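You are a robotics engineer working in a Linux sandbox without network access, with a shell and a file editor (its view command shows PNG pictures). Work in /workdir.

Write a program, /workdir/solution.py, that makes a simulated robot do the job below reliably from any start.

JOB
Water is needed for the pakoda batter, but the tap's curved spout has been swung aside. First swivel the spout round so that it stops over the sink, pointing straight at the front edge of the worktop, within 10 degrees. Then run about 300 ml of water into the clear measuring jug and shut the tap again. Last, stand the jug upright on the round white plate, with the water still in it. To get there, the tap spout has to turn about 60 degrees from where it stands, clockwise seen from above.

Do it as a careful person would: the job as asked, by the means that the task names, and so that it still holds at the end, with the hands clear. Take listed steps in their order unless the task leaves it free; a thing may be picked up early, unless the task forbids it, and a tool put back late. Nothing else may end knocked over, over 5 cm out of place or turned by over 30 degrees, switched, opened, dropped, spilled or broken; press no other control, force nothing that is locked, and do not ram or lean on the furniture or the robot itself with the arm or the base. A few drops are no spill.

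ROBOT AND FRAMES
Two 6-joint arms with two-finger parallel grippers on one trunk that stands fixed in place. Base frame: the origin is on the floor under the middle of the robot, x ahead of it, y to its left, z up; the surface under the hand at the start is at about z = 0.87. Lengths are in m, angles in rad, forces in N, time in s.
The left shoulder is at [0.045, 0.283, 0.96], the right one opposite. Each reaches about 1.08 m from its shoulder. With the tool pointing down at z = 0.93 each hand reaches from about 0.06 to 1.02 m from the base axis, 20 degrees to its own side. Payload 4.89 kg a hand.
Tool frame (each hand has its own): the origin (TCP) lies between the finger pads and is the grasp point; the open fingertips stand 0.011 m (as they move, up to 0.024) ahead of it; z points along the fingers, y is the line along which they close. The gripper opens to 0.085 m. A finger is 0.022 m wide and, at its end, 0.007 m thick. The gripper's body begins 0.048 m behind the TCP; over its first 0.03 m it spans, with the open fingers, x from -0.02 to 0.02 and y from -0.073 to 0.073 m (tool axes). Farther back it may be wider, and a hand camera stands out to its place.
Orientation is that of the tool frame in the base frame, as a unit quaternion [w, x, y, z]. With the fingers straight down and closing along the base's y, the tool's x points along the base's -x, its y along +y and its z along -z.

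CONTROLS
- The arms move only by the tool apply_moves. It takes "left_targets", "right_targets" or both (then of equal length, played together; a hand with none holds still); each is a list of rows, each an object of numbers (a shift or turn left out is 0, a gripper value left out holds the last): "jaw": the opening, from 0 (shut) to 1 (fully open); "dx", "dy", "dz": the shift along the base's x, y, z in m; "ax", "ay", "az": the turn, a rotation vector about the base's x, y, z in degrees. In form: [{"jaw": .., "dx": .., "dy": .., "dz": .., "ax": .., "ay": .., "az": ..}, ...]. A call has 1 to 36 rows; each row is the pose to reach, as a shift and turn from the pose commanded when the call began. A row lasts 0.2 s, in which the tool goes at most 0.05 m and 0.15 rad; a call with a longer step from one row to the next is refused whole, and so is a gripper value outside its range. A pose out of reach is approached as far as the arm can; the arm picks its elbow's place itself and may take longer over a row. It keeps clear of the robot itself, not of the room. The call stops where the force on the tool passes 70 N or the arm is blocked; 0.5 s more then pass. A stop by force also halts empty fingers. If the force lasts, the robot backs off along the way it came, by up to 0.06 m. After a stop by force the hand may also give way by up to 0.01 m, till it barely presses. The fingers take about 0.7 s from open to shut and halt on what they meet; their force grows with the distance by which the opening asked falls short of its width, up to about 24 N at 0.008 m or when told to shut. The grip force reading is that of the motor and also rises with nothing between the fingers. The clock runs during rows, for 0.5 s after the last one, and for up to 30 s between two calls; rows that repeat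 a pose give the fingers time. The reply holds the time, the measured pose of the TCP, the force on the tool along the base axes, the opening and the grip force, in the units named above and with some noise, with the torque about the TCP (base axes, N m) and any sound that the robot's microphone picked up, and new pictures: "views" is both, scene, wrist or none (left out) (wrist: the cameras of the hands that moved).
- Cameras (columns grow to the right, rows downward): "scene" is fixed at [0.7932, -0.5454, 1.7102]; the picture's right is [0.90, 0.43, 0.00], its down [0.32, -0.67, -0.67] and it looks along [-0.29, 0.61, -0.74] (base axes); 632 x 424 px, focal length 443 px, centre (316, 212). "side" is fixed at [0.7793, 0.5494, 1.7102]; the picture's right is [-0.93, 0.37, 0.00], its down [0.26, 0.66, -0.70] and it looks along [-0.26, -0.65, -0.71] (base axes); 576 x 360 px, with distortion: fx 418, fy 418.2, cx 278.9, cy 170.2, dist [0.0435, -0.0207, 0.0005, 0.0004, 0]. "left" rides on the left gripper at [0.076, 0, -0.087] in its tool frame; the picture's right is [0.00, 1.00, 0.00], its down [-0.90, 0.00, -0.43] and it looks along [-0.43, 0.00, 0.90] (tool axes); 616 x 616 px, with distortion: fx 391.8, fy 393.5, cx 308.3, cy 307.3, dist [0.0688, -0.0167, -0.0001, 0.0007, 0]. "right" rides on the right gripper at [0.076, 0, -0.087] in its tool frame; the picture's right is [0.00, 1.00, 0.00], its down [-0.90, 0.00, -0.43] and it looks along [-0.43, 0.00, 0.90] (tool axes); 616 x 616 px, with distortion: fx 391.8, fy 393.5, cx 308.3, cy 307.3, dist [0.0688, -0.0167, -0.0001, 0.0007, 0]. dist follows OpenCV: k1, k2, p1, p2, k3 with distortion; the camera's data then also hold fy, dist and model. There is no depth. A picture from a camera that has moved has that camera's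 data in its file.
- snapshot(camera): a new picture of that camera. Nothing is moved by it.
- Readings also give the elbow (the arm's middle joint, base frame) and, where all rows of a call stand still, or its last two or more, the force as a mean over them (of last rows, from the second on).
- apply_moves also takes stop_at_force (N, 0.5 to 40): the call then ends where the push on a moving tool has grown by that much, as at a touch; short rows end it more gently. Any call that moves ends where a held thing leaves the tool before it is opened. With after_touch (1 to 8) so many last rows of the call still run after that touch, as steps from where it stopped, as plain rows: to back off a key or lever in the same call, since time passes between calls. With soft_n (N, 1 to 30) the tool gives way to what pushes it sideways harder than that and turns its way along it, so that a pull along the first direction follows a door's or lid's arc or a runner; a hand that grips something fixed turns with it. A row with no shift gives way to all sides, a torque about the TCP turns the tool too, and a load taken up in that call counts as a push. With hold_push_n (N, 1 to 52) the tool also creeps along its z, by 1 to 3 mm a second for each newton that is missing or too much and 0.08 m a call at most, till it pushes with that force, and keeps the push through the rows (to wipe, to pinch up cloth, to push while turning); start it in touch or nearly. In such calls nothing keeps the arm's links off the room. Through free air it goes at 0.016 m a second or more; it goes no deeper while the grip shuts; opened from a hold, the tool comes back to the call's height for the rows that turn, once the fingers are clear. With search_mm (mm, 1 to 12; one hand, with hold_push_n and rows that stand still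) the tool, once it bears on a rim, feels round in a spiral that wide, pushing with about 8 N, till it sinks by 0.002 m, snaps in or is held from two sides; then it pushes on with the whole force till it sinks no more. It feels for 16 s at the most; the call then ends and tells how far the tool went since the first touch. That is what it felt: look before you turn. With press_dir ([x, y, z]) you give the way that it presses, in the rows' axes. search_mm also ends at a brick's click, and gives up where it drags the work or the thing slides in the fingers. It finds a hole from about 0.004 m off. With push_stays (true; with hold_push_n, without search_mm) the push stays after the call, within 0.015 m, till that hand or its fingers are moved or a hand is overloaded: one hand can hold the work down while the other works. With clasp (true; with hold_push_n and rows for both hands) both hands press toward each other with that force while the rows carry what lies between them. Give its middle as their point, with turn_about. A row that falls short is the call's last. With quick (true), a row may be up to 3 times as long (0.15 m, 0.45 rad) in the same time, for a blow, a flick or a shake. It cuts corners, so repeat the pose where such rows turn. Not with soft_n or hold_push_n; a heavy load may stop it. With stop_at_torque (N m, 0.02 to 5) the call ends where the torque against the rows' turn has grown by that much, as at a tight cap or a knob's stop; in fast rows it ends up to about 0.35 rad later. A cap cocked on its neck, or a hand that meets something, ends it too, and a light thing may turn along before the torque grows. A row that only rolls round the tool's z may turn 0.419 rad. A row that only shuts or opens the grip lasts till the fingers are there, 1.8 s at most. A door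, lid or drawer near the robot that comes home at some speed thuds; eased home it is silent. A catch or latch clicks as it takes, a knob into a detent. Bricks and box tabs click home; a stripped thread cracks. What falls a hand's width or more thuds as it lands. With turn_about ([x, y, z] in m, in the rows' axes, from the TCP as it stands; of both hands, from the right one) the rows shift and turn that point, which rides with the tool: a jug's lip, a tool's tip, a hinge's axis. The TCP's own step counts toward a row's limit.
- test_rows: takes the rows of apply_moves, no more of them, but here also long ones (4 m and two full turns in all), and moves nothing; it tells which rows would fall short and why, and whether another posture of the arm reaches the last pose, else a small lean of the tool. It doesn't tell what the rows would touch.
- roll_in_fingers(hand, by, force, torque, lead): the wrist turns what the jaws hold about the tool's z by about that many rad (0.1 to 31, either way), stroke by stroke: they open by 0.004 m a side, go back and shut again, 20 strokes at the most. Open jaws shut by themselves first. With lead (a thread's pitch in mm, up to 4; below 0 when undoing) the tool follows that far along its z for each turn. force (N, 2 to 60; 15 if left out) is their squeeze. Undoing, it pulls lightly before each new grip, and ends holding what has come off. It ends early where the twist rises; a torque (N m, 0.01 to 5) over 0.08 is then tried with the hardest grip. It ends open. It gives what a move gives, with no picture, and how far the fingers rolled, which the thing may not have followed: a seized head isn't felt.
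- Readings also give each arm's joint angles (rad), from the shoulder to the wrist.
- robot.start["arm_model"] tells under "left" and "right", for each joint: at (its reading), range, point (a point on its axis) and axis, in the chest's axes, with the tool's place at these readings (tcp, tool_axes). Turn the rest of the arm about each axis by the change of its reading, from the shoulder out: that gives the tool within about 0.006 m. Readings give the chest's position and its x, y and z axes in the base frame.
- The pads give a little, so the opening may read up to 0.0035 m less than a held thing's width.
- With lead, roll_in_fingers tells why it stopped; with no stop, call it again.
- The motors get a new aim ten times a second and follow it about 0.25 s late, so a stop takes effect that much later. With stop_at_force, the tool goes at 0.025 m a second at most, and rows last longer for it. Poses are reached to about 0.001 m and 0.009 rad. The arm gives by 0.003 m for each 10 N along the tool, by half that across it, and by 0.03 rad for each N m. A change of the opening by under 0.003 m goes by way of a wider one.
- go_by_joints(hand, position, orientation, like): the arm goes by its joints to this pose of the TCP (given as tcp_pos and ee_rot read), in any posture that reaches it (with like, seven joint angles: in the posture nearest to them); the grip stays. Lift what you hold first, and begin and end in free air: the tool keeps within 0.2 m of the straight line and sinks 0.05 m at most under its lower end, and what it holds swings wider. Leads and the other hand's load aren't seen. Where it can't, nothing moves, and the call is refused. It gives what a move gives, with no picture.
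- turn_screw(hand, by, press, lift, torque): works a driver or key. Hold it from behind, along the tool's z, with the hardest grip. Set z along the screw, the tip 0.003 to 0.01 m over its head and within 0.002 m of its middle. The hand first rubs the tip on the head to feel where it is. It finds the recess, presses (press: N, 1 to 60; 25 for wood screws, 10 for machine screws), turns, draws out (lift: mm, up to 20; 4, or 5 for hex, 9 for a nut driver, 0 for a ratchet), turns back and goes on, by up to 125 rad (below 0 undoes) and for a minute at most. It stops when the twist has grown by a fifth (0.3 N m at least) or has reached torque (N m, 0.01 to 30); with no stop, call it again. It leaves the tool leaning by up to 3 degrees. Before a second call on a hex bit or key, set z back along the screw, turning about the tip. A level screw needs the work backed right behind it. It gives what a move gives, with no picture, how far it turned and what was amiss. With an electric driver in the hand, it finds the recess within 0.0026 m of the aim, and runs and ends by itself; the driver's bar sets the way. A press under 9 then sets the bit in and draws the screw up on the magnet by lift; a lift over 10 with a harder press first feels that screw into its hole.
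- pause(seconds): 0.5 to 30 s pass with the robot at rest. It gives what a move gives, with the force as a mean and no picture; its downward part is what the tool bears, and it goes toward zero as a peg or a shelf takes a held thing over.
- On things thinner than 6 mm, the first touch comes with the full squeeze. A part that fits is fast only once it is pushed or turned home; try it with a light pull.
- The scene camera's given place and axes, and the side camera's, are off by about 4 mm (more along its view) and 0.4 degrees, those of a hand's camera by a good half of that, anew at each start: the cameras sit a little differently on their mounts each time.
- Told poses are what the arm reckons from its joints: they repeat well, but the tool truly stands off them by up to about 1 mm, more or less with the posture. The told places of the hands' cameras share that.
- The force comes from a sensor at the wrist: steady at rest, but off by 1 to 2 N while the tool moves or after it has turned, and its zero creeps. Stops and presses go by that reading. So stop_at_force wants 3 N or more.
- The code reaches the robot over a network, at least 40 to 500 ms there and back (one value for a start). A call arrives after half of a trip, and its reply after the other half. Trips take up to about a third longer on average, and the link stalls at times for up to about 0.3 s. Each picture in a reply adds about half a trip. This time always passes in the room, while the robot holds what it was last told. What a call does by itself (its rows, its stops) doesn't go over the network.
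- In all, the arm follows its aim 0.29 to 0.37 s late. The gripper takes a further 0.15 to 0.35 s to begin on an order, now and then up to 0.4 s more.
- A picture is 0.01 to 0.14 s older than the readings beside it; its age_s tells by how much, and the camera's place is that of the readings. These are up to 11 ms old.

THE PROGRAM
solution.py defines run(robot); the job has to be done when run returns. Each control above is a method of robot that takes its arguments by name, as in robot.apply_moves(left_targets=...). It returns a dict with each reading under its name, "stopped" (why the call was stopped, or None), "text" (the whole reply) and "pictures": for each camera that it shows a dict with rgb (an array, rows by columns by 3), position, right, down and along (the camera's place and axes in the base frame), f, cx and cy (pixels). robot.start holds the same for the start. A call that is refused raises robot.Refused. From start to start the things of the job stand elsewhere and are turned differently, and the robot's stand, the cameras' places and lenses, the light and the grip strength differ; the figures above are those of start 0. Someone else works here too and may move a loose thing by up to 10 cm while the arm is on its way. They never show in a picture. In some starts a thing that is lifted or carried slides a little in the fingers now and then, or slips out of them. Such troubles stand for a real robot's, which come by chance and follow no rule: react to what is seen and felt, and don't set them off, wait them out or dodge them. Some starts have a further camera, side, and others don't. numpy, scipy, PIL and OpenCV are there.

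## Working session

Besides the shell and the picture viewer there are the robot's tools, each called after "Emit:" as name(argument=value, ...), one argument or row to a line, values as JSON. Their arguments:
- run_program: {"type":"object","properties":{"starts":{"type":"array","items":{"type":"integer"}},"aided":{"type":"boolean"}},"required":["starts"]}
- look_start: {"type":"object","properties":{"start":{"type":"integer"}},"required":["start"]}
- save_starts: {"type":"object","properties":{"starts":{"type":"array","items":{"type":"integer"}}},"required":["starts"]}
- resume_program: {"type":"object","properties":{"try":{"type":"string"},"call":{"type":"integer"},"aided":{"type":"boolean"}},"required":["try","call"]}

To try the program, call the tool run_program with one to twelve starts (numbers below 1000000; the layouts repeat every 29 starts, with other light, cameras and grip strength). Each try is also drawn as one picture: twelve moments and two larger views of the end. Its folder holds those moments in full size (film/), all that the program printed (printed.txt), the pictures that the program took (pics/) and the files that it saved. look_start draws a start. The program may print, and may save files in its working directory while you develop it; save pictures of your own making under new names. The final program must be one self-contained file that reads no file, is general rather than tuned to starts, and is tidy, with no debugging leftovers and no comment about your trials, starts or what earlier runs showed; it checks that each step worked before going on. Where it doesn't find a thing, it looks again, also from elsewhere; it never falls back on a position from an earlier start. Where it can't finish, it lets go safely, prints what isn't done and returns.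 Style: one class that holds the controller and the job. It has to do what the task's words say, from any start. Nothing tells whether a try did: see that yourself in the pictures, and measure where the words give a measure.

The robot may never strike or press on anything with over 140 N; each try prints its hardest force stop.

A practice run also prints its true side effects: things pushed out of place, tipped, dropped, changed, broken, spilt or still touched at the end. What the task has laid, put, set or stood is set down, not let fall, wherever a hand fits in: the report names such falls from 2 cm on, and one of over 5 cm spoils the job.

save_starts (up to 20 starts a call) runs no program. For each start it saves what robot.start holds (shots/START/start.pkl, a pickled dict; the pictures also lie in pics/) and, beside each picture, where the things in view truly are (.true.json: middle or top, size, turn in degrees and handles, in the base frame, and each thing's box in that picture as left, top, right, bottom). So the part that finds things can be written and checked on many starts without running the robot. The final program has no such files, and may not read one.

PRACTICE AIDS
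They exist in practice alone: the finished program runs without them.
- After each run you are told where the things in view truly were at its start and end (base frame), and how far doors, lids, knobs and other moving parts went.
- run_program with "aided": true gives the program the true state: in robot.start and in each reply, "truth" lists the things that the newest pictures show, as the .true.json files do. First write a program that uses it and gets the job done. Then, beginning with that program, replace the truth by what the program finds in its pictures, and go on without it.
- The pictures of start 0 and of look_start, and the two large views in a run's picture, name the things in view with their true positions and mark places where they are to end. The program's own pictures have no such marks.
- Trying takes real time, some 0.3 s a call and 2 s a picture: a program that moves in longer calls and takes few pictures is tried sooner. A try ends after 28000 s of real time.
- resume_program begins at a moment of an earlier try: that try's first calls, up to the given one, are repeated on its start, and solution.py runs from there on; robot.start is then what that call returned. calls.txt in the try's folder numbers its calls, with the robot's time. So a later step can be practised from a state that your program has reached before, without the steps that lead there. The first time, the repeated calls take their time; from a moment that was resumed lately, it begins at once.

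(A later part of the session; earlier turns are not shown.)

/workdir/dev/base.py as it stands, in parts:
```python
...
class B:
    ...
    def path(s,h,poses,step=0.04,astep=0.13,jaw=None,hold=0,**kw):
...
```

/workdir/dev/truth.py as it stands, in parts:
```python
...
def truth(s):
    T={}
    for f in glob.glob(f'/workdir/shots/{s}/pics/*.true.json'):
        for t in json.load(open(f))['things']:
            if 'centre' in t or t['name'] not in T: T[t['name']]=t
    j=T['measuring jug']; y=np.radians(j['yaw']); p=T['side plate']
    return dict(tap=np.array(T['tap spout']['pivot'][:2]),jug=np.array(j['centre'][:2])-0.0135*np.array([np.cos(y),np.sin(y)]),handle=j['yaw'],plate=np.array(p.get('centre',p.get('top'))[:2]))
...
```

Emit:
run_program(
  starts=[2,5,24,0,1,3,4,7,8,9],
  aided=true,
)

```text
start 2: the program did not end by itself; ended at 3790 s after 2789 calls; force stops 0; side effects: none; picture: runs/015_start2/film.png
truly, at the start (base frame, m): tap spout middle [0.921, 0.088, 1.142], turned to 60.0 degrees (shut 0.0, open 60.0); measuring jug middle [0.793, -0.197, 0.942], turned -102.0 degrees; side plate top [0.55, -0.21, 0.876], turned -90.0 degrees
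truly, at the end (base frame, m): tap spout middle [0.882, 0.162, 1.142], turned to -5.1 degrees (shut 0.0, open 60.0); measuring jug middle [0.793, -0.197, 0.942], turned -102.0 degrees; side plate top [0.55, -0.21, 0.876], turned -90.0 degrees; lid middle [0.94, -0.2, 1.109], turned -90.0 degrees; bottle of washing-up liquid middle [0.94, -0.2, 0.994], turned -90.0 degrees; side plate middle [0.55, -0.21, 0.88], turned -90.0 degrees; tap lever middle [0.96, 0.096, 0.942], turned to 0.0 degrees (shut 0.0, open 40.0)
truly, parts that move: tap spout turns from 0 (shut) to 60 (open) degrees: 60 at the start, -5.1 to 60 on the way, -5.1 at the end; tap lever turns from 0 (shut) to 40 (open) degrees: 0 at the start, 0 to 0 on the way, 0 at the end; kitchen scale tare button slides from 0 (shut) to 2 (open) mm: -0 at the start, -0 to -0 on the way, -0 at the end
scenario far2
The spout stands 0.0 degrees from straight.

start 5: the program ran to its end; ended at 198 s after 107 calls; force stops 0; side effects: none; picture: runs/015_start5/film.png
truly, at the start (base frame, m): tap spout middle [0.921, 0.088, 1.142], turned to 60.0 degrees (shut 0.0, open 60.0); measuring jug middle [0.785, -0.185, 0.942], turned -147.0 degrees; side plate top [0.503, -0.211, 0.876], turned 16.0 degrees; side plate middle [0.503, -0.211, 0.88], turned 16.0 degrees
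truly, at the end (base frame, m): tap spout middle [0.882, 0.155, 1.142], turned to 0.1 degrees (shut 0.0, open 60.0); measuring jug middle [0.5, -0.225, 0.949], turned -92.0 degrees; side plate top [0.503, -0.211, 0.876], turned 16.0 degrees; side plate middle [0.503, -0.211, 0.88], turned 16.0 degrees
truly, parts that move: tap spout turns from 0 (shut) to 60 (open) degrees: 60 at the start, 0.1 to 60 on the way, 0.1 at the end; tap lever turns from 0 (shut) to 40 (open) degrees: 0 at the start, 0 to 0.1 on the way, -0 at the end; kitchen scale tare button slides from 0 (shut) to 2 (open) mm: -0 at the start, -0 to -0 on the way, -0 at the end
scenario p50
The spout stands 0.0 degrees from straight.
The jug holds about 300 ml and the tap is shut.
The jug stands on the plate.
The job is done.

start 24: the program ran to its end; ended at 157 s after 105 calls; force stops 0; side effects: none; picture: runs/015_start24/film.png
truly, at the start (base frame, m): tap spout middle [0.921, 0.088, 1.142], turned to 60.0 degrees (shut 0.0, open 60.0); measuring jug middle [0.777, -0.172, 0.942], turned -16.0 degrees; side plate top [0.55, -0.21, 0.876], turned -90.0 degrees; side plate middle [0.55, -0.21, 0.88], turned -90.0 degrees
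truly, at the end (base frame, m): tap spout middle [0.882, 0.156, 1.142], turned to -0.8 degrees (shut 0.0, open 60.0); measuring jug middle [0.549, -0.196, 0.949], turned 89.0 degrees; side plate top [0.55, -0.21, 0.876], turned -90.0 degrees; side plate middle [0.55, -0.21, 0.88], turned -90.0 degrees; lid middle [0.94, -0.2, 1.109], turned -90.0 degrees
truly, parts that move: tap spout turns from 0 (shut) to 60 (open) degrees: 60 at the start, -0.8 to 60 on the way, -0.8 at the end; tap lever turns from 0 (shut) to 40 (open) degrees: 0 at the start, 0 to 0.4 on the way, 0 at the end; kitchen scale tare button slides from 0 (shut) to 2 (open) mm: -0 at the start, -0 to -0 on the way, -0 at the end
scenario p42
The spout stands -1.5 degrees from straight.
The jug holds about 288 ml and the tap is shut.
The jug stands on the plate.
The job is done.

start 0: the program ran to its end; ended at 178 s after 126 calls; force stops 0; side effects: none; picture: runs/015_start0/film.png
truly, at the start (base frame, m): tap spout middle [0.871, 0.138, 1.142], turned to 60.0 degrees (shut 0.0, open 60.0); measuring jug middle [0.7, -0.144, 0.942], turned -113.0 degrees; side plate top [0.459, -0.161, 0.876], turned 0.0 degrees; side plate middle [0.459, -0.161, 0.88], turned 0.0 degrees
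truly, at the end (base frame, m): tap spout middle [0.832, 0.206, 1.142], turned to -0.3 degrees (shut 0.0, open 60.0); measuring jug middle [0.457, -0.175, 0.949], turned -91.0 degrees; side plate top [0.459, -0.161, 0.876], turned 0.0 degrees; side plate middle [0.459, -0.161, 0.88], turned 0.0 degrees
truly, parts that move: tap spout turns from 0 (shut) to 60 (open) degrees: 60 at the start, -0.3 to 60 on the way, -0.3 at the end; tap lever turns from 0 (shut) to 40 (open) degrees: 0 at the start, 0 to 0.1 on the way, -0 at the end; kitchen scale tare button slides from 0 (shut) to 2 (open) mm: -0 at the start, -0 to -0 on the way, -0 at the end
scenario drop_worktop
The spout stands 0.0 degrees from straight.
Trouble: the jug has left the fingers.
The spout stands 0.0 degrees from straight.
The jug holds about 300 ml and the tap is shut.
The jug stands on the plate.
The job is done.

start 1: the program ran to its end; ended at 284 s after 146 calls; force stops 0; side effects: none; picture: runs/015_start1/film.png
truly, at the start (base frame, m): tap spout middle [0.871, 0.088, 1.142], turned to 60.0 degrees (shut 0.0, open 60.0); measuring jug middle [0.7, -0.191, 0.942], turned 180.0 degrees; side plate top [0.487, -0.199, 0.876], turned -98.0 degrees; side plate middle [0.487, -0.199, 0.88], turned -98.0 degrees
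truly, at the end (base frame, m): tap spout middle [0.832, 0.154, 1.142], turned to 0.6 degrees (shut 0.0, open 60.0); measuring jug middle [0.482, -0.213, 0.949], turned -111.0 degrees; side plate top [0.487, -0.199, 0.876], turned -98.0 degrees; side plate middle [0.487, -0.199, 0.88], turned -98.0 degrees
truly, parts that move: tap spout turns from 0 (shut) to 60 (open) degrees: 60 at the start, 0.6 to 60 on the way, 0.6 at the end; tap lever turns from 0 (shut) to 40 (open) degrees: 0 at the start, 0 to 0.1 on the way, 0 at the end; kitchen scale tare button slides from 0 (shut) to 2 (open) mm: -0 at the start, -0 to -0 on the way, -0 at the end
scenario drop_sink
The spout stands 0.0 degrees from straight.
Trouble: the jug has left the fingers.
The spout stands 0.0 degrees from straight.
The jug holds about 294 ml and the tap is shut.
The jug stands on the plate.
The job is done.

start 3: the program ran to its end; ended at 190 s after 139 calls; force stops 0; side effects: none; picture: runs/015_start3/film.png
truly, at the start (base frame, m): tap spout middle [0.821, 0.138, 1.142], turned to 60.0 degrees (shut 0.0, open 60.0); measuring jug middle [0.691, -0.183, 0.942], turned 153.0 degrees; side plate top [0.423, -0.151, 0.876], turned 87.0 degrees; side plate middle [0.423, -0.151, 0.88], turned 87.0 degrees; lid middle [0.84, -0.15, 1.109], turned -90.0 degrees; bottle of washing-up liquid middle [0.84, -0.15, 0.994], turned -90.0 degrees
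truly, at the end (base frame, m): tap spout middle [0.782, 0.204, 1.142], turned to 1.0 degrees (shut 0.0, open 60.0); measuring jug middle [0.41, -0.158, 0.949], turned -157.0 degrees; side plate top [0.423, -0.151, 0.876], turned 87.0 degrees; side plate middle [0.423, -0.151, 0.88], turned 87.0 degrees
truly, parts that move: tap spout turns from 0 (shut) to 60 (open) degrees: 60 at the start, 1 to 60 on the way, 1 at the end; tap lever turns from 0 (shut) to 40 (open) degrees: 0 at the start, 0 to 0 on the way, 0 at the end; kitchen scale tare button slides from 0 (shut) to 2 (open) mm: -0 at the start, -0 to -0 on the way, -0 at the end
scenario drop_plate
The spout stands 1.5 degrees from straight.
The jug holds about 300 ml and the tap is shut.
Trouble: the jug has left the fingers.
The spout stands 1.5 degrees from straight.
The jug stands on the plate.
The job is done.

start 4: the program ran to its end; ended at 150 s after 93 calls; force stops 0; side effects: none; picture: runs/015_start4/film.png
truly, at the start (base frame, m): tap spout middle [0.821, 0.138, 1.142], turned to 60.0 degrees (shut 0.0, open 60.0); measuring jug middle [0.696, -0.151, 0.942], turned -177.0 degrees; side plate top [0.45, -0.16, 0.876], turned -90.0 degrees; side plate middle [0.45, -0.16, 0.88], turned -90.0 degrees
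truly, at the end (base frame, m): tap spout middle [0.782, 0.205, 1.142], turned to 0.4 degrees (shut 0.0, open 60.0); measuring jug middle [0.437, -0.165, 0.949], turned -150.0 degrees; side plate top [0.45, -0.16, 0.876], turned -90.0 degrees; side plate middle [0.45, -0.16, 0.88], turned -90.0 degrees; lid middle [0.84, -0.15, 1.109], turned -90.0 degrees
truly, parts that move: tap spout turns from 0 (shut) to 60 (open) degrees: 60 at the start, 0.4 to 60 on the way, 0.4 at the end; tap lever turns from 0 (shut) to 40 (open) degrees: 0 at the start, 0 to 0 on the way, 0 at the end; kitchen scale tare button slides from 0 (shut) to 2 (open) mm: -0 at the start, -0 to -0 on the way, -0 at the end
scenario plate
The spout stands 0.0 degrees from straight.
The jug holds about 310 ml and the tap is shut.
The jug stands on the plate.
The job is done.

start 7: the program ran to its end; ended at 204 s after 127 calls; force stops 0; side effects: none; picture: runs/015_start7/film.png
truly, at the start (base frame, m): tap spout middle [0.871, 0.088, 1.142], turned to 60.0 degrees (shut 0.0, open 60.0); measuring jug middle [0.722, -0.187, 0.942], turned 1.0 degrees; side plate top [0.5, -0.21, 0.876], turned -90.0 degrees
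truly, at the end (base frame, m): tap spout middle [0.832, 0.156, 1.142], turned to -0.4 degrees (shut 0.0, open 60.0); measuring jug middle [0.512, -0.206, 0.949], turned 15.0 degrees; side plate top [0.5, -0.21, 0.876], turned -90.0 degrees; side plate middle [0.5, -0.21, 0.88], turned -90.0 degrees; lid middle [0.89, -0.2, 1.109], turned -90.0 degrees
truly, parts that move: tap spout turns from 0 (shut) to 60 (open) degrees: 60 at the start, -0.4 to 60 on the way, -0.4 at the end; tap lever turns from 0 (shut) to 40 (open) degrees: 0 at the start, 0 to 0.4 on the way, -0 at the end; kitchen scale tare button slides from 0 (shut) to 2 (open) mm: -0 at the start, -0 to -0 on the way, -0 at the end
scenario topup
The spout stands 0.0 degrees from straight.
The jug holds about 292 ml and the tap is shut.
The jug stands on the plate.
The job is done.

start 8: the program ran to its end; ended at 233 s after 122 calls; force stops 0; side effects: none; picture: runs/015_start8/film.png
truly, at the start (base frame, m): tap spout middle [0.871, 0.188, 1.142], turned to 60.0 degrees (shut 0.0, open 60.0); measuring jug middle [0.727, -0.084, 0.942], turned -103.0 degrees; side plate top [0.5, -0.11, 0.876], turned -90.0 degrees; side plate middle [0.5, -0.11, 0.88], turned -90.0 degrees
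truly, at the end (base frame, m): tap spout middle [0.832, 0.256, 1.142], turned to -0.5 degrees (shut 0.0, open 60.0); measuring jug middle [0.504, -0.124, 0.949], turned -92.0 degrees; side plate middle [0.5, -0.11, 0.88], turned -90.0 degrees
truly, parts that move: tap spout turns from 0 (shut) to 60 (open) degrees: 60 at the start, -0.5 to 60 on the way, -0.5 at the end; tap lever turns from 0 (shut) to 40 (open) degrees: 0 at the start, 0 to 5.8 on the way, 0 at the end; kitchen scale tare button slides from 0 (shut) to 2 (open) mm: -0 at the start, -0 to -0 on the way, -0 at the end
scenario left_open
The spout stands 0.0 degrees from straight.
Trouble: injected.
The spout stands 0.0 degrees from straight.
The jug stands on the plate.
Not done: run 300 ml into the jug.

start 9: the program ran to its end; ended at 192 s after 105 calls; force stops 0; side effects: none; picture: runs/015_start9/film.png
truly, at the start (base frame, m): tap spout middle [0.821, 0.138, 1.142], turned to 60.0 degrees (shut 0.0, open 60.0); measuring jug middle [0.688, -0.158, 0.942], turned 96.0 degrees; side plate top [0.45, -0.16, 0.876], turned -90.0 degrees; side plate middle [0.45, -0.16, 0.88], turned -90.0 degrees
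truly, at the end (base frame, m): tap spout middle [0.782, 0.205, 1.142], turned to 0.2 degrees (shut 0.0, open 60.0); measuring jug middle [0.44, -0.148, 0.949], turned 114.0 degrees; side plate middle [0.45, -0.16, 0.88], turned -90.0 degrees
truly, parts that move: tap spout turns from 0 (shut) to 60 (open) degrees: 60 at the start, 0.2 to 60 on the way, 0.2 at the end; tap lever turns from 0 (shut) to 40 (open) degrees: 0 at the start, 0 to 5.5 on the way, 0 at the end; kitchen scale tare button slides from 0 (shut) to 2 (open) mm: -0 at the start, -0 to -0 on the way, -0 at the end
scenario drip
The spout stands 0.0 degrees from straight.
The jug holds about 313 ml and the tap is shut.
The jug stands on the plate.
The job is done.
```

```bash
cd /workdir/dev; head -24 ../runs/015_start2/log.txt | cut -c1-220; grep -c . ../runs/015_start2/log.txt; grep plan_pinch ../runs/015_start2/log.txt | cut -d']' -f2 | sort | uniq -c; for s in 5 24; do echo == $s; grep -E "plan_pinch|set_jug|play|jug_body" ../runs/015_start$s/log.txt | cut -c1-110|head -9; done; for s in 7 8 9; do echo == $s; grep -E "TOPUP|LEFT|DRIP|water_in|lever_angles|lever_outline|take_lever|play" ../runs/015_start$s/log.txt | cut -c1-70 | paste -sd' ' | sed 's/  */ /g'; done; du -sh ../runs/015_start2; df -h /workdir | tail -1
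```

```text
[  0.0] locate sink_outline 0.87 [ 0.96    0.1562 -0.0813] [0.44 0.35 0.56 0.61]
[  5.8] locate sink_outline 0.87 [ 0.9602  0.1577 -0.0942] [0.57 0.44 0.35 0.56 0.61]
[ 10.9] best_turn spout_outline 60.0 0.62
[ 33.4] best_turn spout_outline 0.0 0.7
[ 41.4] locate jug_body_outline 0.87 [ 0.7979 -0.1805] [0.7  0.6  0.75 0.69]
[ 47.7] locate jug_body_outline 0.87 [ 0.7945 -0.1784] [0.77]
[ 47.7] best_turn jug_outline -104.0 0.74
[ 47.7] plan_pinch bearing 180 pitch 42 heading -94
[ 53.0] locate jug_body_outline 0.87 [ 0.797  -0.1767] [0.34]
[ 53.0] locate jug_body_outline 0.87 [ 0.7972 -0.1768] [0.33]
[ 59.0] locate jug_body_outline 0.87 [ 0.797  -0.1946] [0.33]
[ 66.2] locate jug_body_outline 0.87 [ 0.7994 -0.1828] [0.7  0.17 0.49 0.71]
[ 71.9] locate jug_body_outline 0.87 [ 0.7944 -0.1783] [0.77]
[ 71.9] best_turn jug_outline -104.0 0.74
[ 71.9] plan_pinch bearing 180 pitch 42 heading -94
[ 77.2] locate jug_body_outline 0.87 [ 0.7972 -0.1771] [0.34]
[ 77.2] locate jug_body_outline 0.87 [ 0.7973 -0.1769] [0.34]
[ 83.2] locate jug_body_outline 0.87 [ 0.7968 -0.1946] [0.31]
[ 90.5] locate jug_body_outline 0.87 [ 0.7995 -0.183 ] [0.71 0.17 0.49 0.71]
[ 96.4] locate jug_body_outline 0.87 [ 0.7946 -0.1783] [0.8]
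[ 96.4] best_turn jug_outline -104.0 0.74
[ 96.4] plan_pinch bearing 180 pitch 42 heading -94
[101.6] locate jug_body_outline 0.87 [ 0.7969 -0.1774] [0.34]
[107.0] locate jug_body_outline 0.87 [ 0.7967 -0.1979] [0.32]
1050
    153  plan_pinch bearing 180 pitch 42 heading -94
      4  plan_pinch bearing 185 pitch 42 heading -89
== 5
[ 42.4] locate jug_body_outline 0.87 [ 0.797  -0.1802] [0.73 0.66 0.76 0.61]
[ 49.1] locate jug_body_outline 0.87 [ 0.794  -0.1783] [0.62]
[ 49.1] plan_pinch bearing 110 pitch 50 heading 23
[ 54.9] locate jug_body_outline 0.87 [ 0.7964 -0.1779] [0.26]
[ 60.4] locate jug_body_outline 0.87 [ 0.7978 -0.1775] [0.39]
[ 82.2] play left stopped in row 8 (left hand): the force on the tool changed by as much as was asked; the com
[ 86.4] set_jug_down [0.6994 0.0894 0.698 ] [0.6991 0.0888 0.7014]
[ 86.4] plan_pinch bearing 165 pitch 86 heading -105
[ 92.1] locate jug_body_outline 0.701 [0.695  0.0911] [0.45]
== 24
[ 35.9] locate jug_body_outline 0.87 [ 0.7624 -0.168 ] [0.76 0.7  0.7  0.71]
[ 40.6] locate jug_body_outline 0.87 [ 0.7643 -0.1671] [0.8]
[ 40.6] plan_pinch bearing 60 pitch 42 heading -26
[ 44.0] locate jug_body_outline 0.87 [ 0.7668 -0.1682] [0.33]
[ 48.5] locate jug_body_outline 0.87 [ 0.7682 -0.169 ] [0.32]
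[ 64.2] play left stopped in row 9 (left hand): the force on the tool changed by as much as was asked; the com
[ 67.8] set_jug_down [0.7021 0.0935 0.698 ] [0.7015 0.0929 0.7012]
[ 67.8] plan_pinch bearing 170 pitch 86 heading -100
[ 73.3] locate jug_body_outline 0.701 [0.6992 0.09  ] [0.4]
== 7
[ 68.7] best_turn lever_outline -5.0 0.98 [ 71.0] water_in None [ 78.5] take_lever [-0.48, 0.2, 0.13] 0.012 [ 78.5] lever_angles 411 23 [ 86.9] water_in 154 [ 86.9] lever_angles 229 14 [ 94.0] water_in 232 [101.2] water_in 223 [101.2] TOPUP 222.65625000000017 14 [104.0] water_in 223 [111.4] take_lever [-1.2, -0.02, 0.03] 0.012 [111.4] lever_angles 41 4 [115.9] water_in 246 [122.8] water_in 234 [122.8] TOPUP 234.3750000000002 20 [125.6] water_in 234 [133.1] take_lever [-0.71, 0.45, -0.3] 0.012 [133.1] lever_angles 59 5 [137.8] water_in 264 [144.4] water_in 252 [144.4] TOPUP 252.01612903225828 30 [147.3] water_in 252 [154.7] take_lever [-0.82, -0.78, 0.38] 0.0116 [154.7] lever_angles 88 7 [159.8] water_in 292 [166.5] water_in 282 [166.5] best_turn lever_outline -5.0 0.99 [172.2] water_in 280 [192.9] play left stopped in row 13 (left hand): the force on the tool
== 8
[ 92.2] best_turn lever_outline -1.0 1.0 [ 95.5] water_in None [104.2] take_lever [-0.47, -2.28, 0.45] 0.012 [104.2] lever_angles 514 28 [118.8] LEFT OPEN [124.7] play left stopped in row 13 (left hand): the force on the tool [134.9] best_turn lever_outline -5.0 0.94 [143.4] take_lever [-0.51, 2.02, 0.21] 0.0112 [150.0] best_turn lever_outline 0.0 0.95 [195.1] water_in 414 [218.8] play left stopped in row 12 (left hand): the force on the tool
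== 9
[ 84.6] best_turn lever_outline -4.0 0.95 [ 87.4] water_in None [ 95.7] take_lever [-1.06, 1.75, -0.33] 0.012 [ 95.7] lever_angles 514 28 [105.7] water_in 154 [105.7] lever_angles 486 27 [116.5] water_in 313 [119.0] DRIP [125.7] water_in 371 [125.7] best_turn lever_outline -6.0 0.97 [132.3] water_in 425 [140.7] take_lever [-2.43, 4.3, 0.27] 0.0112 [149.2] water_in 476 [149.2] best_turn lever_outline 0.0 0.96 [155.8] water_in 476 [180.7] play left stopped in row 10 (left hand): the force on the tool
694M	../runs/015_start2
/dev/vda        252G  6.1G   76G   8% /
```

View /workdir/runs/015_start2/film.png

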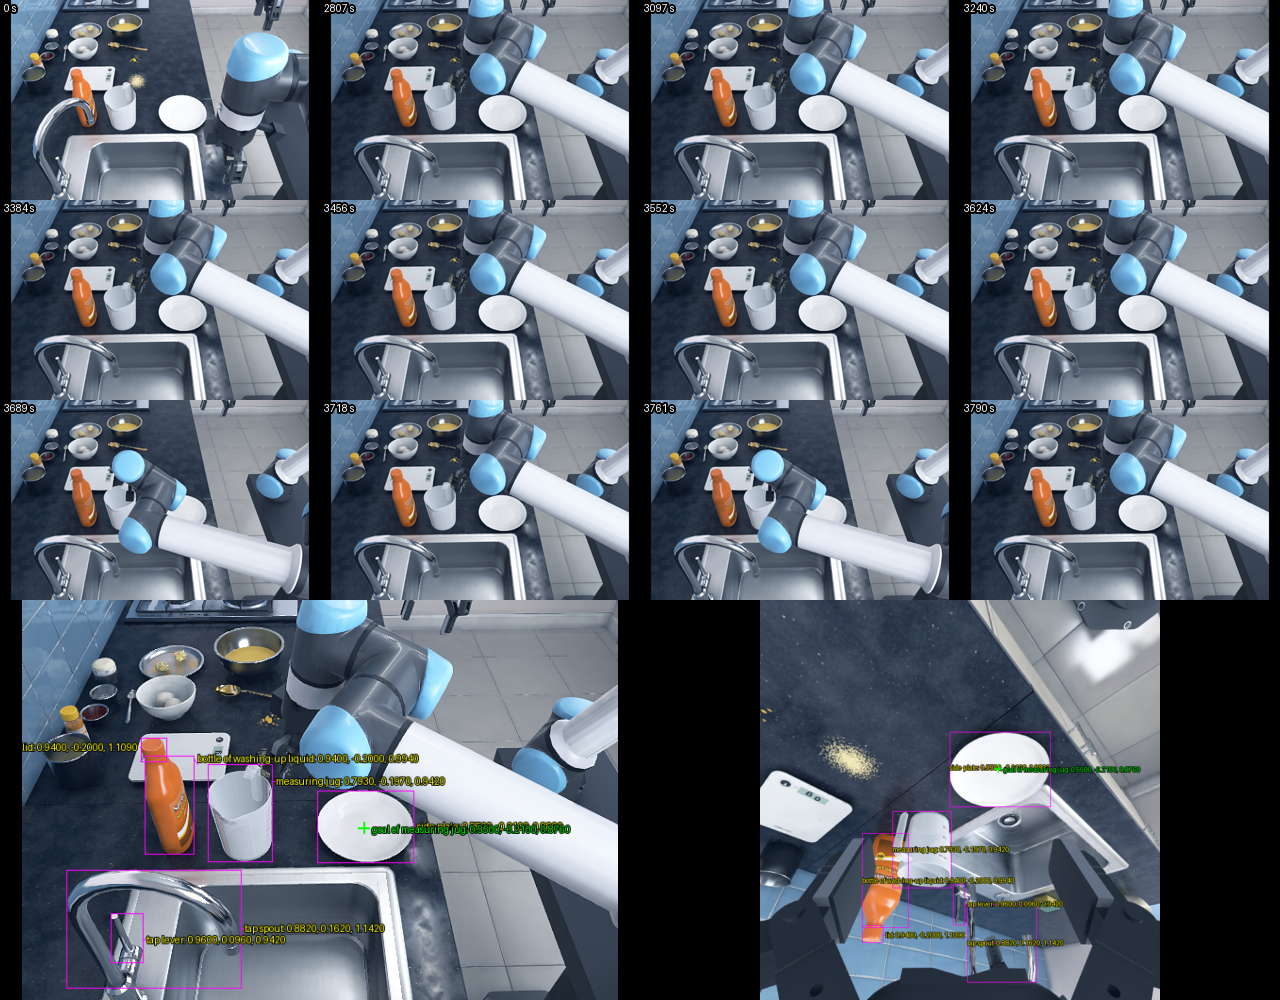

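```bash
cd /workdir/runs; rm -rf 015_start2/pics; python3 - <<'E'
import glob,re,numpy as np,sys
sys.path.insert(0,'/workdir/dev'); from truth import truth
rows=[]
for d in sorted(glob.glob('01[1235]_*')):
    try: L=open(d+'/log.txt').read().split('\n')
    except: continue
    s=int(d.split('start')[1]); t=truth(s%29)['tap']
    tap=[l for l in L if 'sink_outline' in l][1]; p=np.array(re.findall(r'\[([^\]]*)\]',tap)[1].split(),float)
    F=lambda k:[np.array(re.findall(r'\[([^\]]*)\]',l)[1].split(','),float) for l in L if k in l and 'None' not in l]
    w,tk=F('work_lever'),F('take_lever')
    if not w: continue
    e=(p[:2]-t)*1000; n=np.array([np.cos(np.radians(-57)),np.sin(np.radians(-57))])
    rows.append((w[-1][0],'%s err %4.1f %4.1f  take %5.1f %5.1f  press '%(d,*e,*tk[0][:2])+' '.join('(%.0f,%.0f)'%(f[0],f[1]) for f in w)))
rows.sort(reverse=True)
for r in rows[:9]+rows[-4:]: print(r[1])
print(np.percentile([r[0] for r in rows],[0,10,50,90,100]),len(rows))
E
grep -h "tap lever turns" 01*/report* 2>/dev/null | head -2; ls 015_start9
```

```text
013_start60 err  3.2  2.3  take  -0.9   0.4  press (-8,3)
011_start45 err  0.6  5.3  take   0.8  -2.9  press (-10,-6) (-9,-5)
011_start48 err -3.0  1.6  take   0.2  -1.4  press (-13,-4) (-10,-2)
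011_start51 err  2.0  4.0  take   0.3  -3.1  press (-13,-6) (-11,-3)
013_start67 err -0.3  4.1  take   0.7  -3.4  press (-15,-8) (-12,-7)
012_start53 err -1.8  2.7  take  -0.5  -2.4  press (-13,-7) (-13,-4)
013_start66 err -2.5  0.1  take  -0.5  -1.7  press (-14,-6) (-14,-6)
011_start40 err -0.7  2.8  take  -0.8  -2.9  press (-15,-8) (-14,-7)
015_start9 err -1.1 -1.3  take  -1.1   1.8  press (-17,-0) (-14,4)
015_start3 err  2.7 -0.9  take  -1.4   2.1  press (-21,3) (-22,2)
015_start7 err  1.5  1.2  take  -0.5   0.2  press (-21,-5) (-22,-5) (-22,-5) (-20,-5) (-22,-5)
012_start56 err  3.5 -0.8  take  -2.6   1.8  press (-24,-1) (-25,-1)
013_start87 err  3.3 -4.4  take  -4.3   4.6  press (-28,1) (-30,1)
[-30.07  -21.48  -17.32  -11.714  -7.72 ] 37
calls.txt
film
film.png
log.txt
pics
printed.txt
rec.pkl
solution.py
```

```bash
cd /workdir; wc -l dev/main.py; cp dev/main.py solution.py; cat dev/main.py | sed -n 1,420p
```

```text
972 dev/main.py
"""Swivel the tap's spout over the sink, run 300 ml into the jug and stand the jug on the plate.

Things are found by fitting their outlines to the edges in the pictures. The right hand turns
the spout and works the lever. The left hand pinches the jug's wall at the rim, and its camera
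follows the jug in the fingers and reads the water level. Lengths are in m, angles in degrees.
"""
from types import SimpleNamespace

import cv2
import numpy as np
from scipy.ndimage import gaussian_filter1d
from scipy.spatial.transform import Rotation

UP = np.array([0.0, 0.0, 1.0])
WORKTOP_Z = 0.87
WANTED_ML = 300.0

# The robot.
SHOULDERS = {"left": np.array([0.06, 0.42, 0.96]), "right": np.array([0.06, -0.42, 0.96])}
TOOL_DOWN = np.diag([-1.0, 1.0, -1.0])
CAMERA_PLACE = np.array([0.076, 0.0, -0.087])
CAMERA_LEAN = 25.5
FULL_OPENING = 0.085
MAX_ROWS = 36

# The sink unit, in the tap's frame: origin on the worktop under the spout's pivot, x toward the wall.
SPOUT_REACH = 0.19
SPOUT_BEND_Z = 0.253
SPOUT_OUTLET_Z = 0.204
PIPE_RADIUS = 0.011
LEVER_HUB = np.array([0.0, -0.0585, 0.052])
LEVER_PIN = np.array([[0.0, 0.0, 0.02], [0.0, -0.006, 0.10]])
LEVER_OPEN = 20.0
LEVER_PRESSED_SHUT = -5.0
SINK_FLOOR_Z = -0.172
BESIDE_SINK = (-0.56, 0.0), (-0.8, -0.15)
IN_SINK = (-0.38, -0.1), (-0.18, 0.19)
SINK_ENTRY = np.array([-0.26, -0.065, 0.0])
FLOW_GUESS = 0.35  # ml for each degree of the lever and each row that it stays there

# The jug, in its own frame: origin in the middle of its foot, x toward the handle.
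JUG_HEIGHT = 0.145
JUG_MARK_HEIGHTS = (0.003, 0.0195, 0.0355, 0.051, 0.0655, 0.0795)
JUG_MARK_ML = (0.0, 125.0, 250.0, 375.0, 500.0, 625.0)
WATER_LEVELS = np.arange(0.006, 0.075, 0.00025)
PINCH_RADIUS = 0.057
PINCHES = (90, 0.026), (80, 0.025), (70, 0.023), (60, 0.019), (50, 0.016), (42, 0.014)  # pitch, depth under the rim
CARRY_HEIGHT = 0.035

PLATE_RADIUS = 0.10
PLATE_RIM_Z = 0.019
PLATE_FLAT_Z = 0.006

FINE = 0.001  # tolerance at which a finished fit is judged


# ---------------------------------------------------------------- geometry

def unit(vector):
    vector = np.asarray(vector, float)
    return vector / (np.linalg.norm(vector, axis=-1, keepdims=True) + 1e-12)


def turn(axis, degrees):
    """Rotation matrix, or a stack of them, about the x, y or z axis."""
    vectors = np.asarray(degrees, float)[..., None] * np.eye(3)["xyz".index(axis)]
    return Rotation.from_rotvec(vectors, degrees=True).as_matrix()


def wrap(degrees):
    return (degrees + 180.0) % 360.0 - 180.0


def bearing_of(vector):
    return np.degrees(np.arctan2(vector[1], vector[0]))


def lean_of(direction):
    return np.degrees(np.arctan2(np.hypot(direction[0], direction[1]), direction[2]))


def compose(outer, inner):
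    """Poses are pairs of a position and a rotation matrix."""
    return outer[0] + outer[1] @ inner[0], outer[1] @ inner[1]


def inverse(pose):
    return -pose[1].T @ pose[0], pose[1].T


def raised(pose, height):
    return pose[0] + height * UP, pose[1]


def drawn_back(pose, distance):
    return pose[0] - distance * pose[1][:, 2], pose[1]


def pointing(heading, pitch):
    """Tool rotation with the fingers along this heading, pitched down, and the camera underneath."""
    return turn("z", heading) @ turn("y", pitch - 90) @ TOOL_DOWN


def camera_pose(eye, target):
    """Tool pose that puts the hand's camera at eye and has it look at target."""
    sight = unit(target - eye)
    rotation = pointing(bearing_of(sight), np.degrees(np.arcsin(-sight[2])) + CAMERA_LEAN)
    return eye - rotation @ CAMERA_PLACE, rotation


def reach_margin(hand, pose):
    """How much further the arm could stretch at this pose."""
    wrist = drawn_back(pose, 0.242)[0] - SHOULDERS[hand]
    swing = np.degrees(np.arcsin(min(0.1333 / np.hypot(wrist[0], wrist[1]), 1.0)))
    outward, across, _ = turn("z", bearing_of(wrist) + (swing if hand == "left" else -swing)).T
    forearm_end = wrist - 0.0997 * unit(np.cross(pose[1][:, 2], across))
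    return 0.817 - np.hypot(forearm_end @ outward, forearm_end[2])


def interpolate(start, waypoints, step):
    poses = []
    for end in waypoints:
        shift = end[0] - start[0]
        spin = Rotation.from_matrix(end[1] @ start[1].T).as_rotvec()
        count = int(np.ceil(max(np.linalg.norm(shift) / step, np.linalg.norm(spin) / 0.12, 1)))
        poses += [(start[0] + share * shift, Rotation.from_rotvec(share * spin).as_matrix() @ start[1])
                  for share in np.arange(1, count + 1) / count]
        start = end
    return poses


def grid(*axes):
    return np.stack(np.meshgrid(*axes, indexing="ij"), -1).reshape(-1, len(axes))


def span(half_width, step):
    count = int(round(half_width / step))
    return step * np.arange(-count, count + 1)


# ---------------------------------------------------------------- pictures

def make_view(picture):
    """Camera model of a picture, with its thin edges as weighted double-angle vectors."""
    rgb = np.asarray(picture["rgb"], np.float32)
    smooth = cv2.GaussianBlur(rgb, (0, 0), 1.1) * np.float32(230 / max(np.percentile(rgb, 97), 60))
    gx = cv2.Sobel(smooth, cv2.CV_32F, 1, 0) / 8
    gy = cv2.Sobel(smooth, cv2.CV_32F, 0, 1) / 8
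    cos2, sin2 = (gx * gx - gy * gy).mean(2), 2 * (gx * gy).mean(2)
    power, normal = np.hypot(cos2, sin2), np.arctan2(sin2, cos2) / 2
    rows, cols = np.indices(power.shape, dtype=np.float32)
    ridge = np.ones(power.shape, bool)
    for side in (1, -1):
        ridge &= power >= cv2.remap(power, cols + side * np.cos(normal), rows + side * np.sin(normal),
                                    cv2.INTER_LINEAR, borderMode=cv2.BORDER_REPLICATE)
    weight = ridge / (power + 2.5 ** 2)
    return SimpleNamespace(
        rgb=rgb, edges=np.dstack([cos2 * weight, sin2 * weight]).astype(np.float32), blurred={},
        eye=np.array(picture["position"], float),
        axes=np.array([picture["right"], picture["down"], picture["along"]], float),
        focal=np.array([picture["f"], picture.get("fy", picture["f"])], float),
        centre=np.array([picture["cx"], picture["cy"]], float),
        dist=np.array(picture.get("dist", np.zeros(5)), float))


def project(view, points):
    """Pixels of base-frame points; points outside the lens's field land far off the picture."""
    local = (points - view.eye) @ view.axes.T
    depth = np.maximum(local[..., 2], 1e-3)
    x, y = local[..., 0] / depth, local[..., 1] / depth
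    r2 = np.minimum(x * x + y * y, 2.5)
    k1, k2, p1, p2, k3 = view.dist
    gain = 1 + r2 * (k1 + r2 * (k2 + r2 * k3))
    u = x * gain + 2 * p1 * x * y + p2 * (r2 + 2 * x * x)
    v = y * gain + 2 * p2 * x * y + p1 * (r2 + 2 * y * y)
    return np.where((r2 < 2.5)[..., None], np.stack([u, v], -1) * view.focal + view.centre, -1e3)


def sample(image, pixels):
    """Bilinear look-up at a 2-D array of pixels; zero outside the image."""
    return cv2.remap(image, pixels.astype(np.float32), None, cv2.INTER_LINEAR)


def edge_match(view, points, tangents, blur):
    """How well each outline point lies on an edge of its own direction (about 0 to 1)."""
    if blur not in view.blurred:
        view.blurred[blur] = cv2.GaussianBlur(view.edges, (0, 0), blur) * np.float32(blur * np.sqrt(2 * np.pi))
    pixels = project(view, points)
    along = unit(project(view, points + 0.001 * tangents) - pixels)
    found = sample(view.blurred[blur], pixels)
    tx, ty = along[..., 0], along[..., 1]
    return np.clip(found[..., 0] * (ty * ty - tx * tx) - 2 * found[..., 1] * tx * ty, -0.3, 1.1)


# ---------------------------------------------------------------- outlines
# An outline maps eye positions (n, 3) in a thing's own frame to a list of (points, tangents).

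def curve(points):
    points = np.asarray(points, float)
    return points, unit(np.gradient(points, axis=-2))


def round_points(bearings, radius, height):
    bearings, radius, height = np.broadcast_arrays(np.radians(bearings), radius, height)
    return np.stack([radius * np.cos(bearings), radius * np.sin(bearings), height], -1)


def rectangle(x0, x1, y0, y1, height, corner):
    return ([curve(np.linspace([x0 + corner, y, height], [x1 - corner, y, height], 14)) for y in (y0, y1)]
            + [curve(np.linspace([x, y0 + corner, height], [x, y1 - corner, height], 14)) for x in (x0, x1)])


def tube(eyes, centres, radius):
    """Both silhouettes of a tube; radius may be three half-axes."""
    centres, tangents = curve(centres)
    across = unit(np.cross(tangents, centres - eyes[:, None]))
    offset = across * np.linalg.norm(across * radius, axis=-1, keepdims=True)
    return [(centres + offset, tangents), (centres - offset, tangents)]


def riser_line():
    return np.linspace([0, 0, 0.10], [0, 0, SPOUT_BEND_Z], 10)


def spout_line():
    angle, bend = np.radians(np.linspace(20, 180, 22)), SPOUT_REACH / 2
    arc = np.stack([bend * (np.cos(angle) - 1), 0 * angle, SPOUT_BEND_Z + bend * np.sin(angle)], -1)
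    drop = np.linspace([-SPOUT_REACH, 0, SPOUT_BEND_Z - 0.01], [-SPOUT_REACH, 0, SPOUT_OUTLET_Z + 0.005], 4)
    return np.vstack([riser_line(), arc, drop])


def sink_outline(eyes):
    return (rectangle(-0.460, 0.047, -0.269, 0.268, 0.002, 0.03)
            + rectangle(-0.424, -0.054, -0.231, 0.228, 0.004, 0.05) + tube(eyes, riser_line(), PIPE_RADIUS))


def spout_outline(eyes):
    return tube(eyes, spout_line(), PIPE_RADIUS)


def lever_outline(eyes):
    return tube(eyes, np.linspace(*LEVER_PIN, 24), np.linspace(0.0048, 0.0036, 24)[:, None])


def plate_outline(eyes):
    return [curve(round_points(np.arange(0, 360, 7.5), PLATE_RADIUS, PLATE_RIM_Z))]


def jug_radius(height):
    return 0.0502 + 0.009 * height / JUG_HEIGHT


def jug_curve(bearings, radius, height, lip=0.011):
    """Curve on the jug, bulging at the pouring lip opposite the handle."""
    bulge = np.sin(np.clip(1 - np.abs(wrap(bearings - 180)) / 35, 0, 1) * np.pi / 2) ** 2
    bulge = bulge * np.clip((height - 0.11) / (JUG_HEIGHT - 0.11), 0, 1) ** 2
    return curve(round_points(bearings, radius + lip * bulge, height))


def jug_wall(eyes, lip=0.011):
    """The two side silhouettes and the near part of the foot."""
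    facing = bearing_of(eyes.T)[:, None]
    ratio = jug_radius(eyes[:, 2]) / np.hypot(eyes[:, 0], eyes[:, 1])
    half = np.degrees(np.arccos(np.clip(ratio, -1, 0.95)))[:, None]
    heights = np.linspace(0.008, 0.125, 14)
    return ([jug_curve(facing + side * half, jug_radius(heights), heights, lip) for side in (1, -1)]
            + [jug_curve(facing + half * np.linspace(-1, 1, 18), 0.0498, 0.001)])


def jug_body_outline(eyes):
    """The jug without handle and lip, the same from all sides."""
    return jug_wall(eyes, 0.0) + [jug_curve(np.arange(0, 360, 10.0), 0.0596, JUG_HEIGHT, 0.0)]


def jug_outline(eyes):
    handle = [[0.066, 0, 0.131], [0.074, 0, 0.131], [0.082, 0, 0.129], [0.089, 0, 0.124], [0.093, 0, 0.116]]
    handle += [[0.0935, 0, z] for z in np.linspace(0.106, 0.032, 9)]
    return (jug_wall(eyes) + [jug_curve(np.arange(0, 360, 6.0), 0.0596, JUG_HEIGHT)]
            + tube(eyes, handle, np.array([0.0055, 0.0115, 0.0055])))


def held_jug_outline(eyes):
    """What the hand's own camera sees of the jug in its fingers: the wall and the near rim."""
    facing = bearing_of(eyes.T)[:, None]
    return jug_wall(eyes) + [jug_curve(facing + np.linspace(-57, 57, 32), 0.058, JUG_HEIGHT),
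                             jug_curve(facing + np.linspace(-92, 92, 26), 0.0596, JUG_HEIGHT - 0.001)]


# ---------------------------------------------------------------- fitting

def placed(outline, view, positions, rotations):
    """Base-frame points and tangents of an outline, for a stack of poses."""
    parts = outline(np.einsum("nji,nj->ni", rotations, view.eye - positions))
    points, tangents = (
        np.concatenate([np.broadcast_to(part[k], (len(positions),) + part[0].shape[-2:]) for part in parts], 1)
        @ rotations.transpose(0, 2, 1) for k in (0, 1))
    return points + positions[:, None], tangents


def match(views, outline, positions, rotations, tolerance):
    """Mean edge match for each view and pose, forgiving errors of about `tolerance`."""
    scores = np.zeros((len(views), len(positions)))
    for index, view in enumerate(views):
        wanted = tolerance * view.focal[0] / max(np.linalg.norm(positions.mean(0) - view.eye), 0.2)
        blur = min((1.2, 2.0, 3.2, 5.0, 8.0, 13.0), key=lambda size: abs(np.log(size / wanted)))
        for first in range(0, len(positions), 1000):
            block = slice(first, first + 1000)
            points, tangents = placed(outline, view, positions[block], rotations[block])
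            scores[index, block] = edge_match(view, points, tangents, blur).mean(1)
    return scores


def fit(views, outline, pose_of, candidates, spread, tolerance, keep=1, likely=np.inf):
    """Refine the best few candidates from coarse to fine; return the best parameters and their match.

    pose_of maps parameters (n, k) to positions and rotations. `likely` gives, for each parameter,
    the distance from zero that is cheap; the default prefers none.
    """
    def score(parameters, forgiven):
        penalty = 0.004 * ((parameters / likely) ** 2).sum(1)
        return match(views, outline, *pose_of(parameters), forgiven).mean(0) - penalty

    candidates, spread = np.atleast_2d(candidates), np.asarray(spread, float)
    ranks = score(candidates, tolerance)
    random = np.random.default_rng(0)
    results = []
    for _ in range(min(keep, len(candidates))):
        best, cover = candidates[ranks.argmax()], np.diag(spread ** 2)
        ranks[(np.abs(candidates - best) <= 2.5 * spread).all(1)] = -np.inf
        for scale in np.geomspace(1.0, 0.1, 12):
            trials = random.multivariate_normal(best, cover, 50 * len(spread))
            elite = trials[np.argsort(-score(trials, tolerance * scale))[:5 * len(spread)]]
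            cover = 0.35 * cover + 0.65 * (elite - best).T @ (elite - best) / len(elite)
            best = elite.mean(0)
        results.append(best)
    best = results[score(np.array(results), 2 * FINE).argmax()]
    return best, match(views, outline, *pose_of(best[None]), FINE).mean()


def locate(views, outline, height, candidates):
    """Find a thing that stands at this height; candidates hold x, y and perhaps a turn.

    The cameras disagree by a few millimetres, so after a joint search each view is fitted alone.
    Returns the weighted mean of those fits and the match in each view.
    """
    def pose_of(parameters):
        turns = parameters[:, 2] if parameters.shape[1] > 2 else np.zeros(len(parameters))
        return np.column_stack([parameters[:, :2], np.full(len(parameters), height)]), turn("z", turns)

    spread = np.array([0.008, 0.008, 1.5])[:np.shape(candidates)[1]]
    joint, _ = fit(views, outline, pose_of, candidates, spread, 0.008, keep=4)
    fits, scores = map(np.array, zip(*[fit([view], outline, pose_of, joint, spread / 2, 0.004) for view in views]))
    distances = np.array([np.linalg.norm(view.eye - [joint[0], joint[1], height]) for view in views])
    weights = np.clip(scores - 0.2, 1e-3, 0.3) ** 2 / (0.003 + 0.006 * distances) ** 2
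    return weights @ fits / weights.sum(), scores


def best_turn(views, outline, pose, axis, angles, slack=0.006, tolerance=0.002):
    """The turn about the pose's own axis that fits best, each view being free to shift by `slack`."""
    shifts = span(slack, slack / 2)
    trials = grid(angles, shifts, shifts, shifts[1:-1])
    scores = match(views, outline, pose[0] + trials[:, 1:], pose[1] @ turn(axis, trials[:, 0]), tolerance)
    profile = scores.reshape(len(views), len(angles), -1).max(2).mean(0)
    return angles[profile.argmax()], profile.max()


def water_in(view, jug):
    """Millilitres in the jug, from where its far wall turns from white to teal; None with no clear line."""
    eye, upright = jug[1].T @ (view.eye - jug[0]), jug[1][2]
    bearings = bearing_of(eye) + np.arange(135, 226.0)
    heights = WATER_LEVELS[:, None] - round_points(bearings, 0.051, 0.0) @ upright / upright[2]
    points = jug[0] + round_points(bearings, jug_radius(heights) - 0.0017, heights) @ jug[1].T
    redness = np.log(sample(view.rgb, project(view, points)) + 5) @ [1.0, -0.5, -0.5]
    steps = 7.5 * gaussian_filter1d(gaussian_filter1d(redness, 3, axis=1), 3, axis=0, order=1, mode="nearest")
    profile = np.median(steps, axis=1)
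    level = WATER_LEVELS[profile.argmax()]
    rival = profile[np.abs(WATER_LEVELS - level) > 0.004].max()
    if profile.max() < max(0.005, 2 * rival):
        return None
    return float(np.interp(level, JUG_MARK_HEIGHTS, JUG_MARK_ML))


def lever_angles(dose):
    """Lever angles, row by row, that open and shut the tap and add up to `dose` degrees."""
    for count in range(1, MAX_ROWS - 4):
        rows = np.arange(count)
        angles = np.minimum(LEVER_OPEN, 7.0 * np.minimum(rows + 1, count - rows))
        if angles.sum() >= dose:
            break
    return angles * min(1.0, dose / angles.sum())


class JugFiller:
    """The controller and the job. A step that fails raises RuntimeError."""

    def __init__(self, robot):
        self.robot = robot
        self.reply = robot.start
        self.commanded = {hand: self.pose(hand) for hand in SHOULDERS}
        self.room_cameras = [name for name in ("scene", "side") if name in robot.start["pictures"]]
        self.tap = None         # pose of the tap's frame
        self.plate = None       # middle of the plate's flat
        self.hold = None        # how the jug sits in the left hand, while it does
        self.on_lever = False
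        self.tap_was_opened = False
        self.water = 0.0        # ml in the jug
        self.flow = FLOW_GUESS
        self.done = {"turn the spout": False, "run 300 ml into the jug": False, "shut the tap": True,
                     "stand the jug on the plate": False}

    # ------------------------------------------------------------ controller

    def pose(self, hand):
        w, x, y, z = self.reply[hand + "_ee_rot"]
        return np.array(self.reply[hand + "_tcp_pos"], float), Rotation.from_quat([x, y, z, w]).as_matrix()

    def rows(self, hand, poses, jaw=None):
        origin, rows = self.commanded[hand], []
        for position, rotation in poses:
            spin = Rotation.from_matrix(rotation @ origin[1].T).as_rotvec(degrees=True)
```

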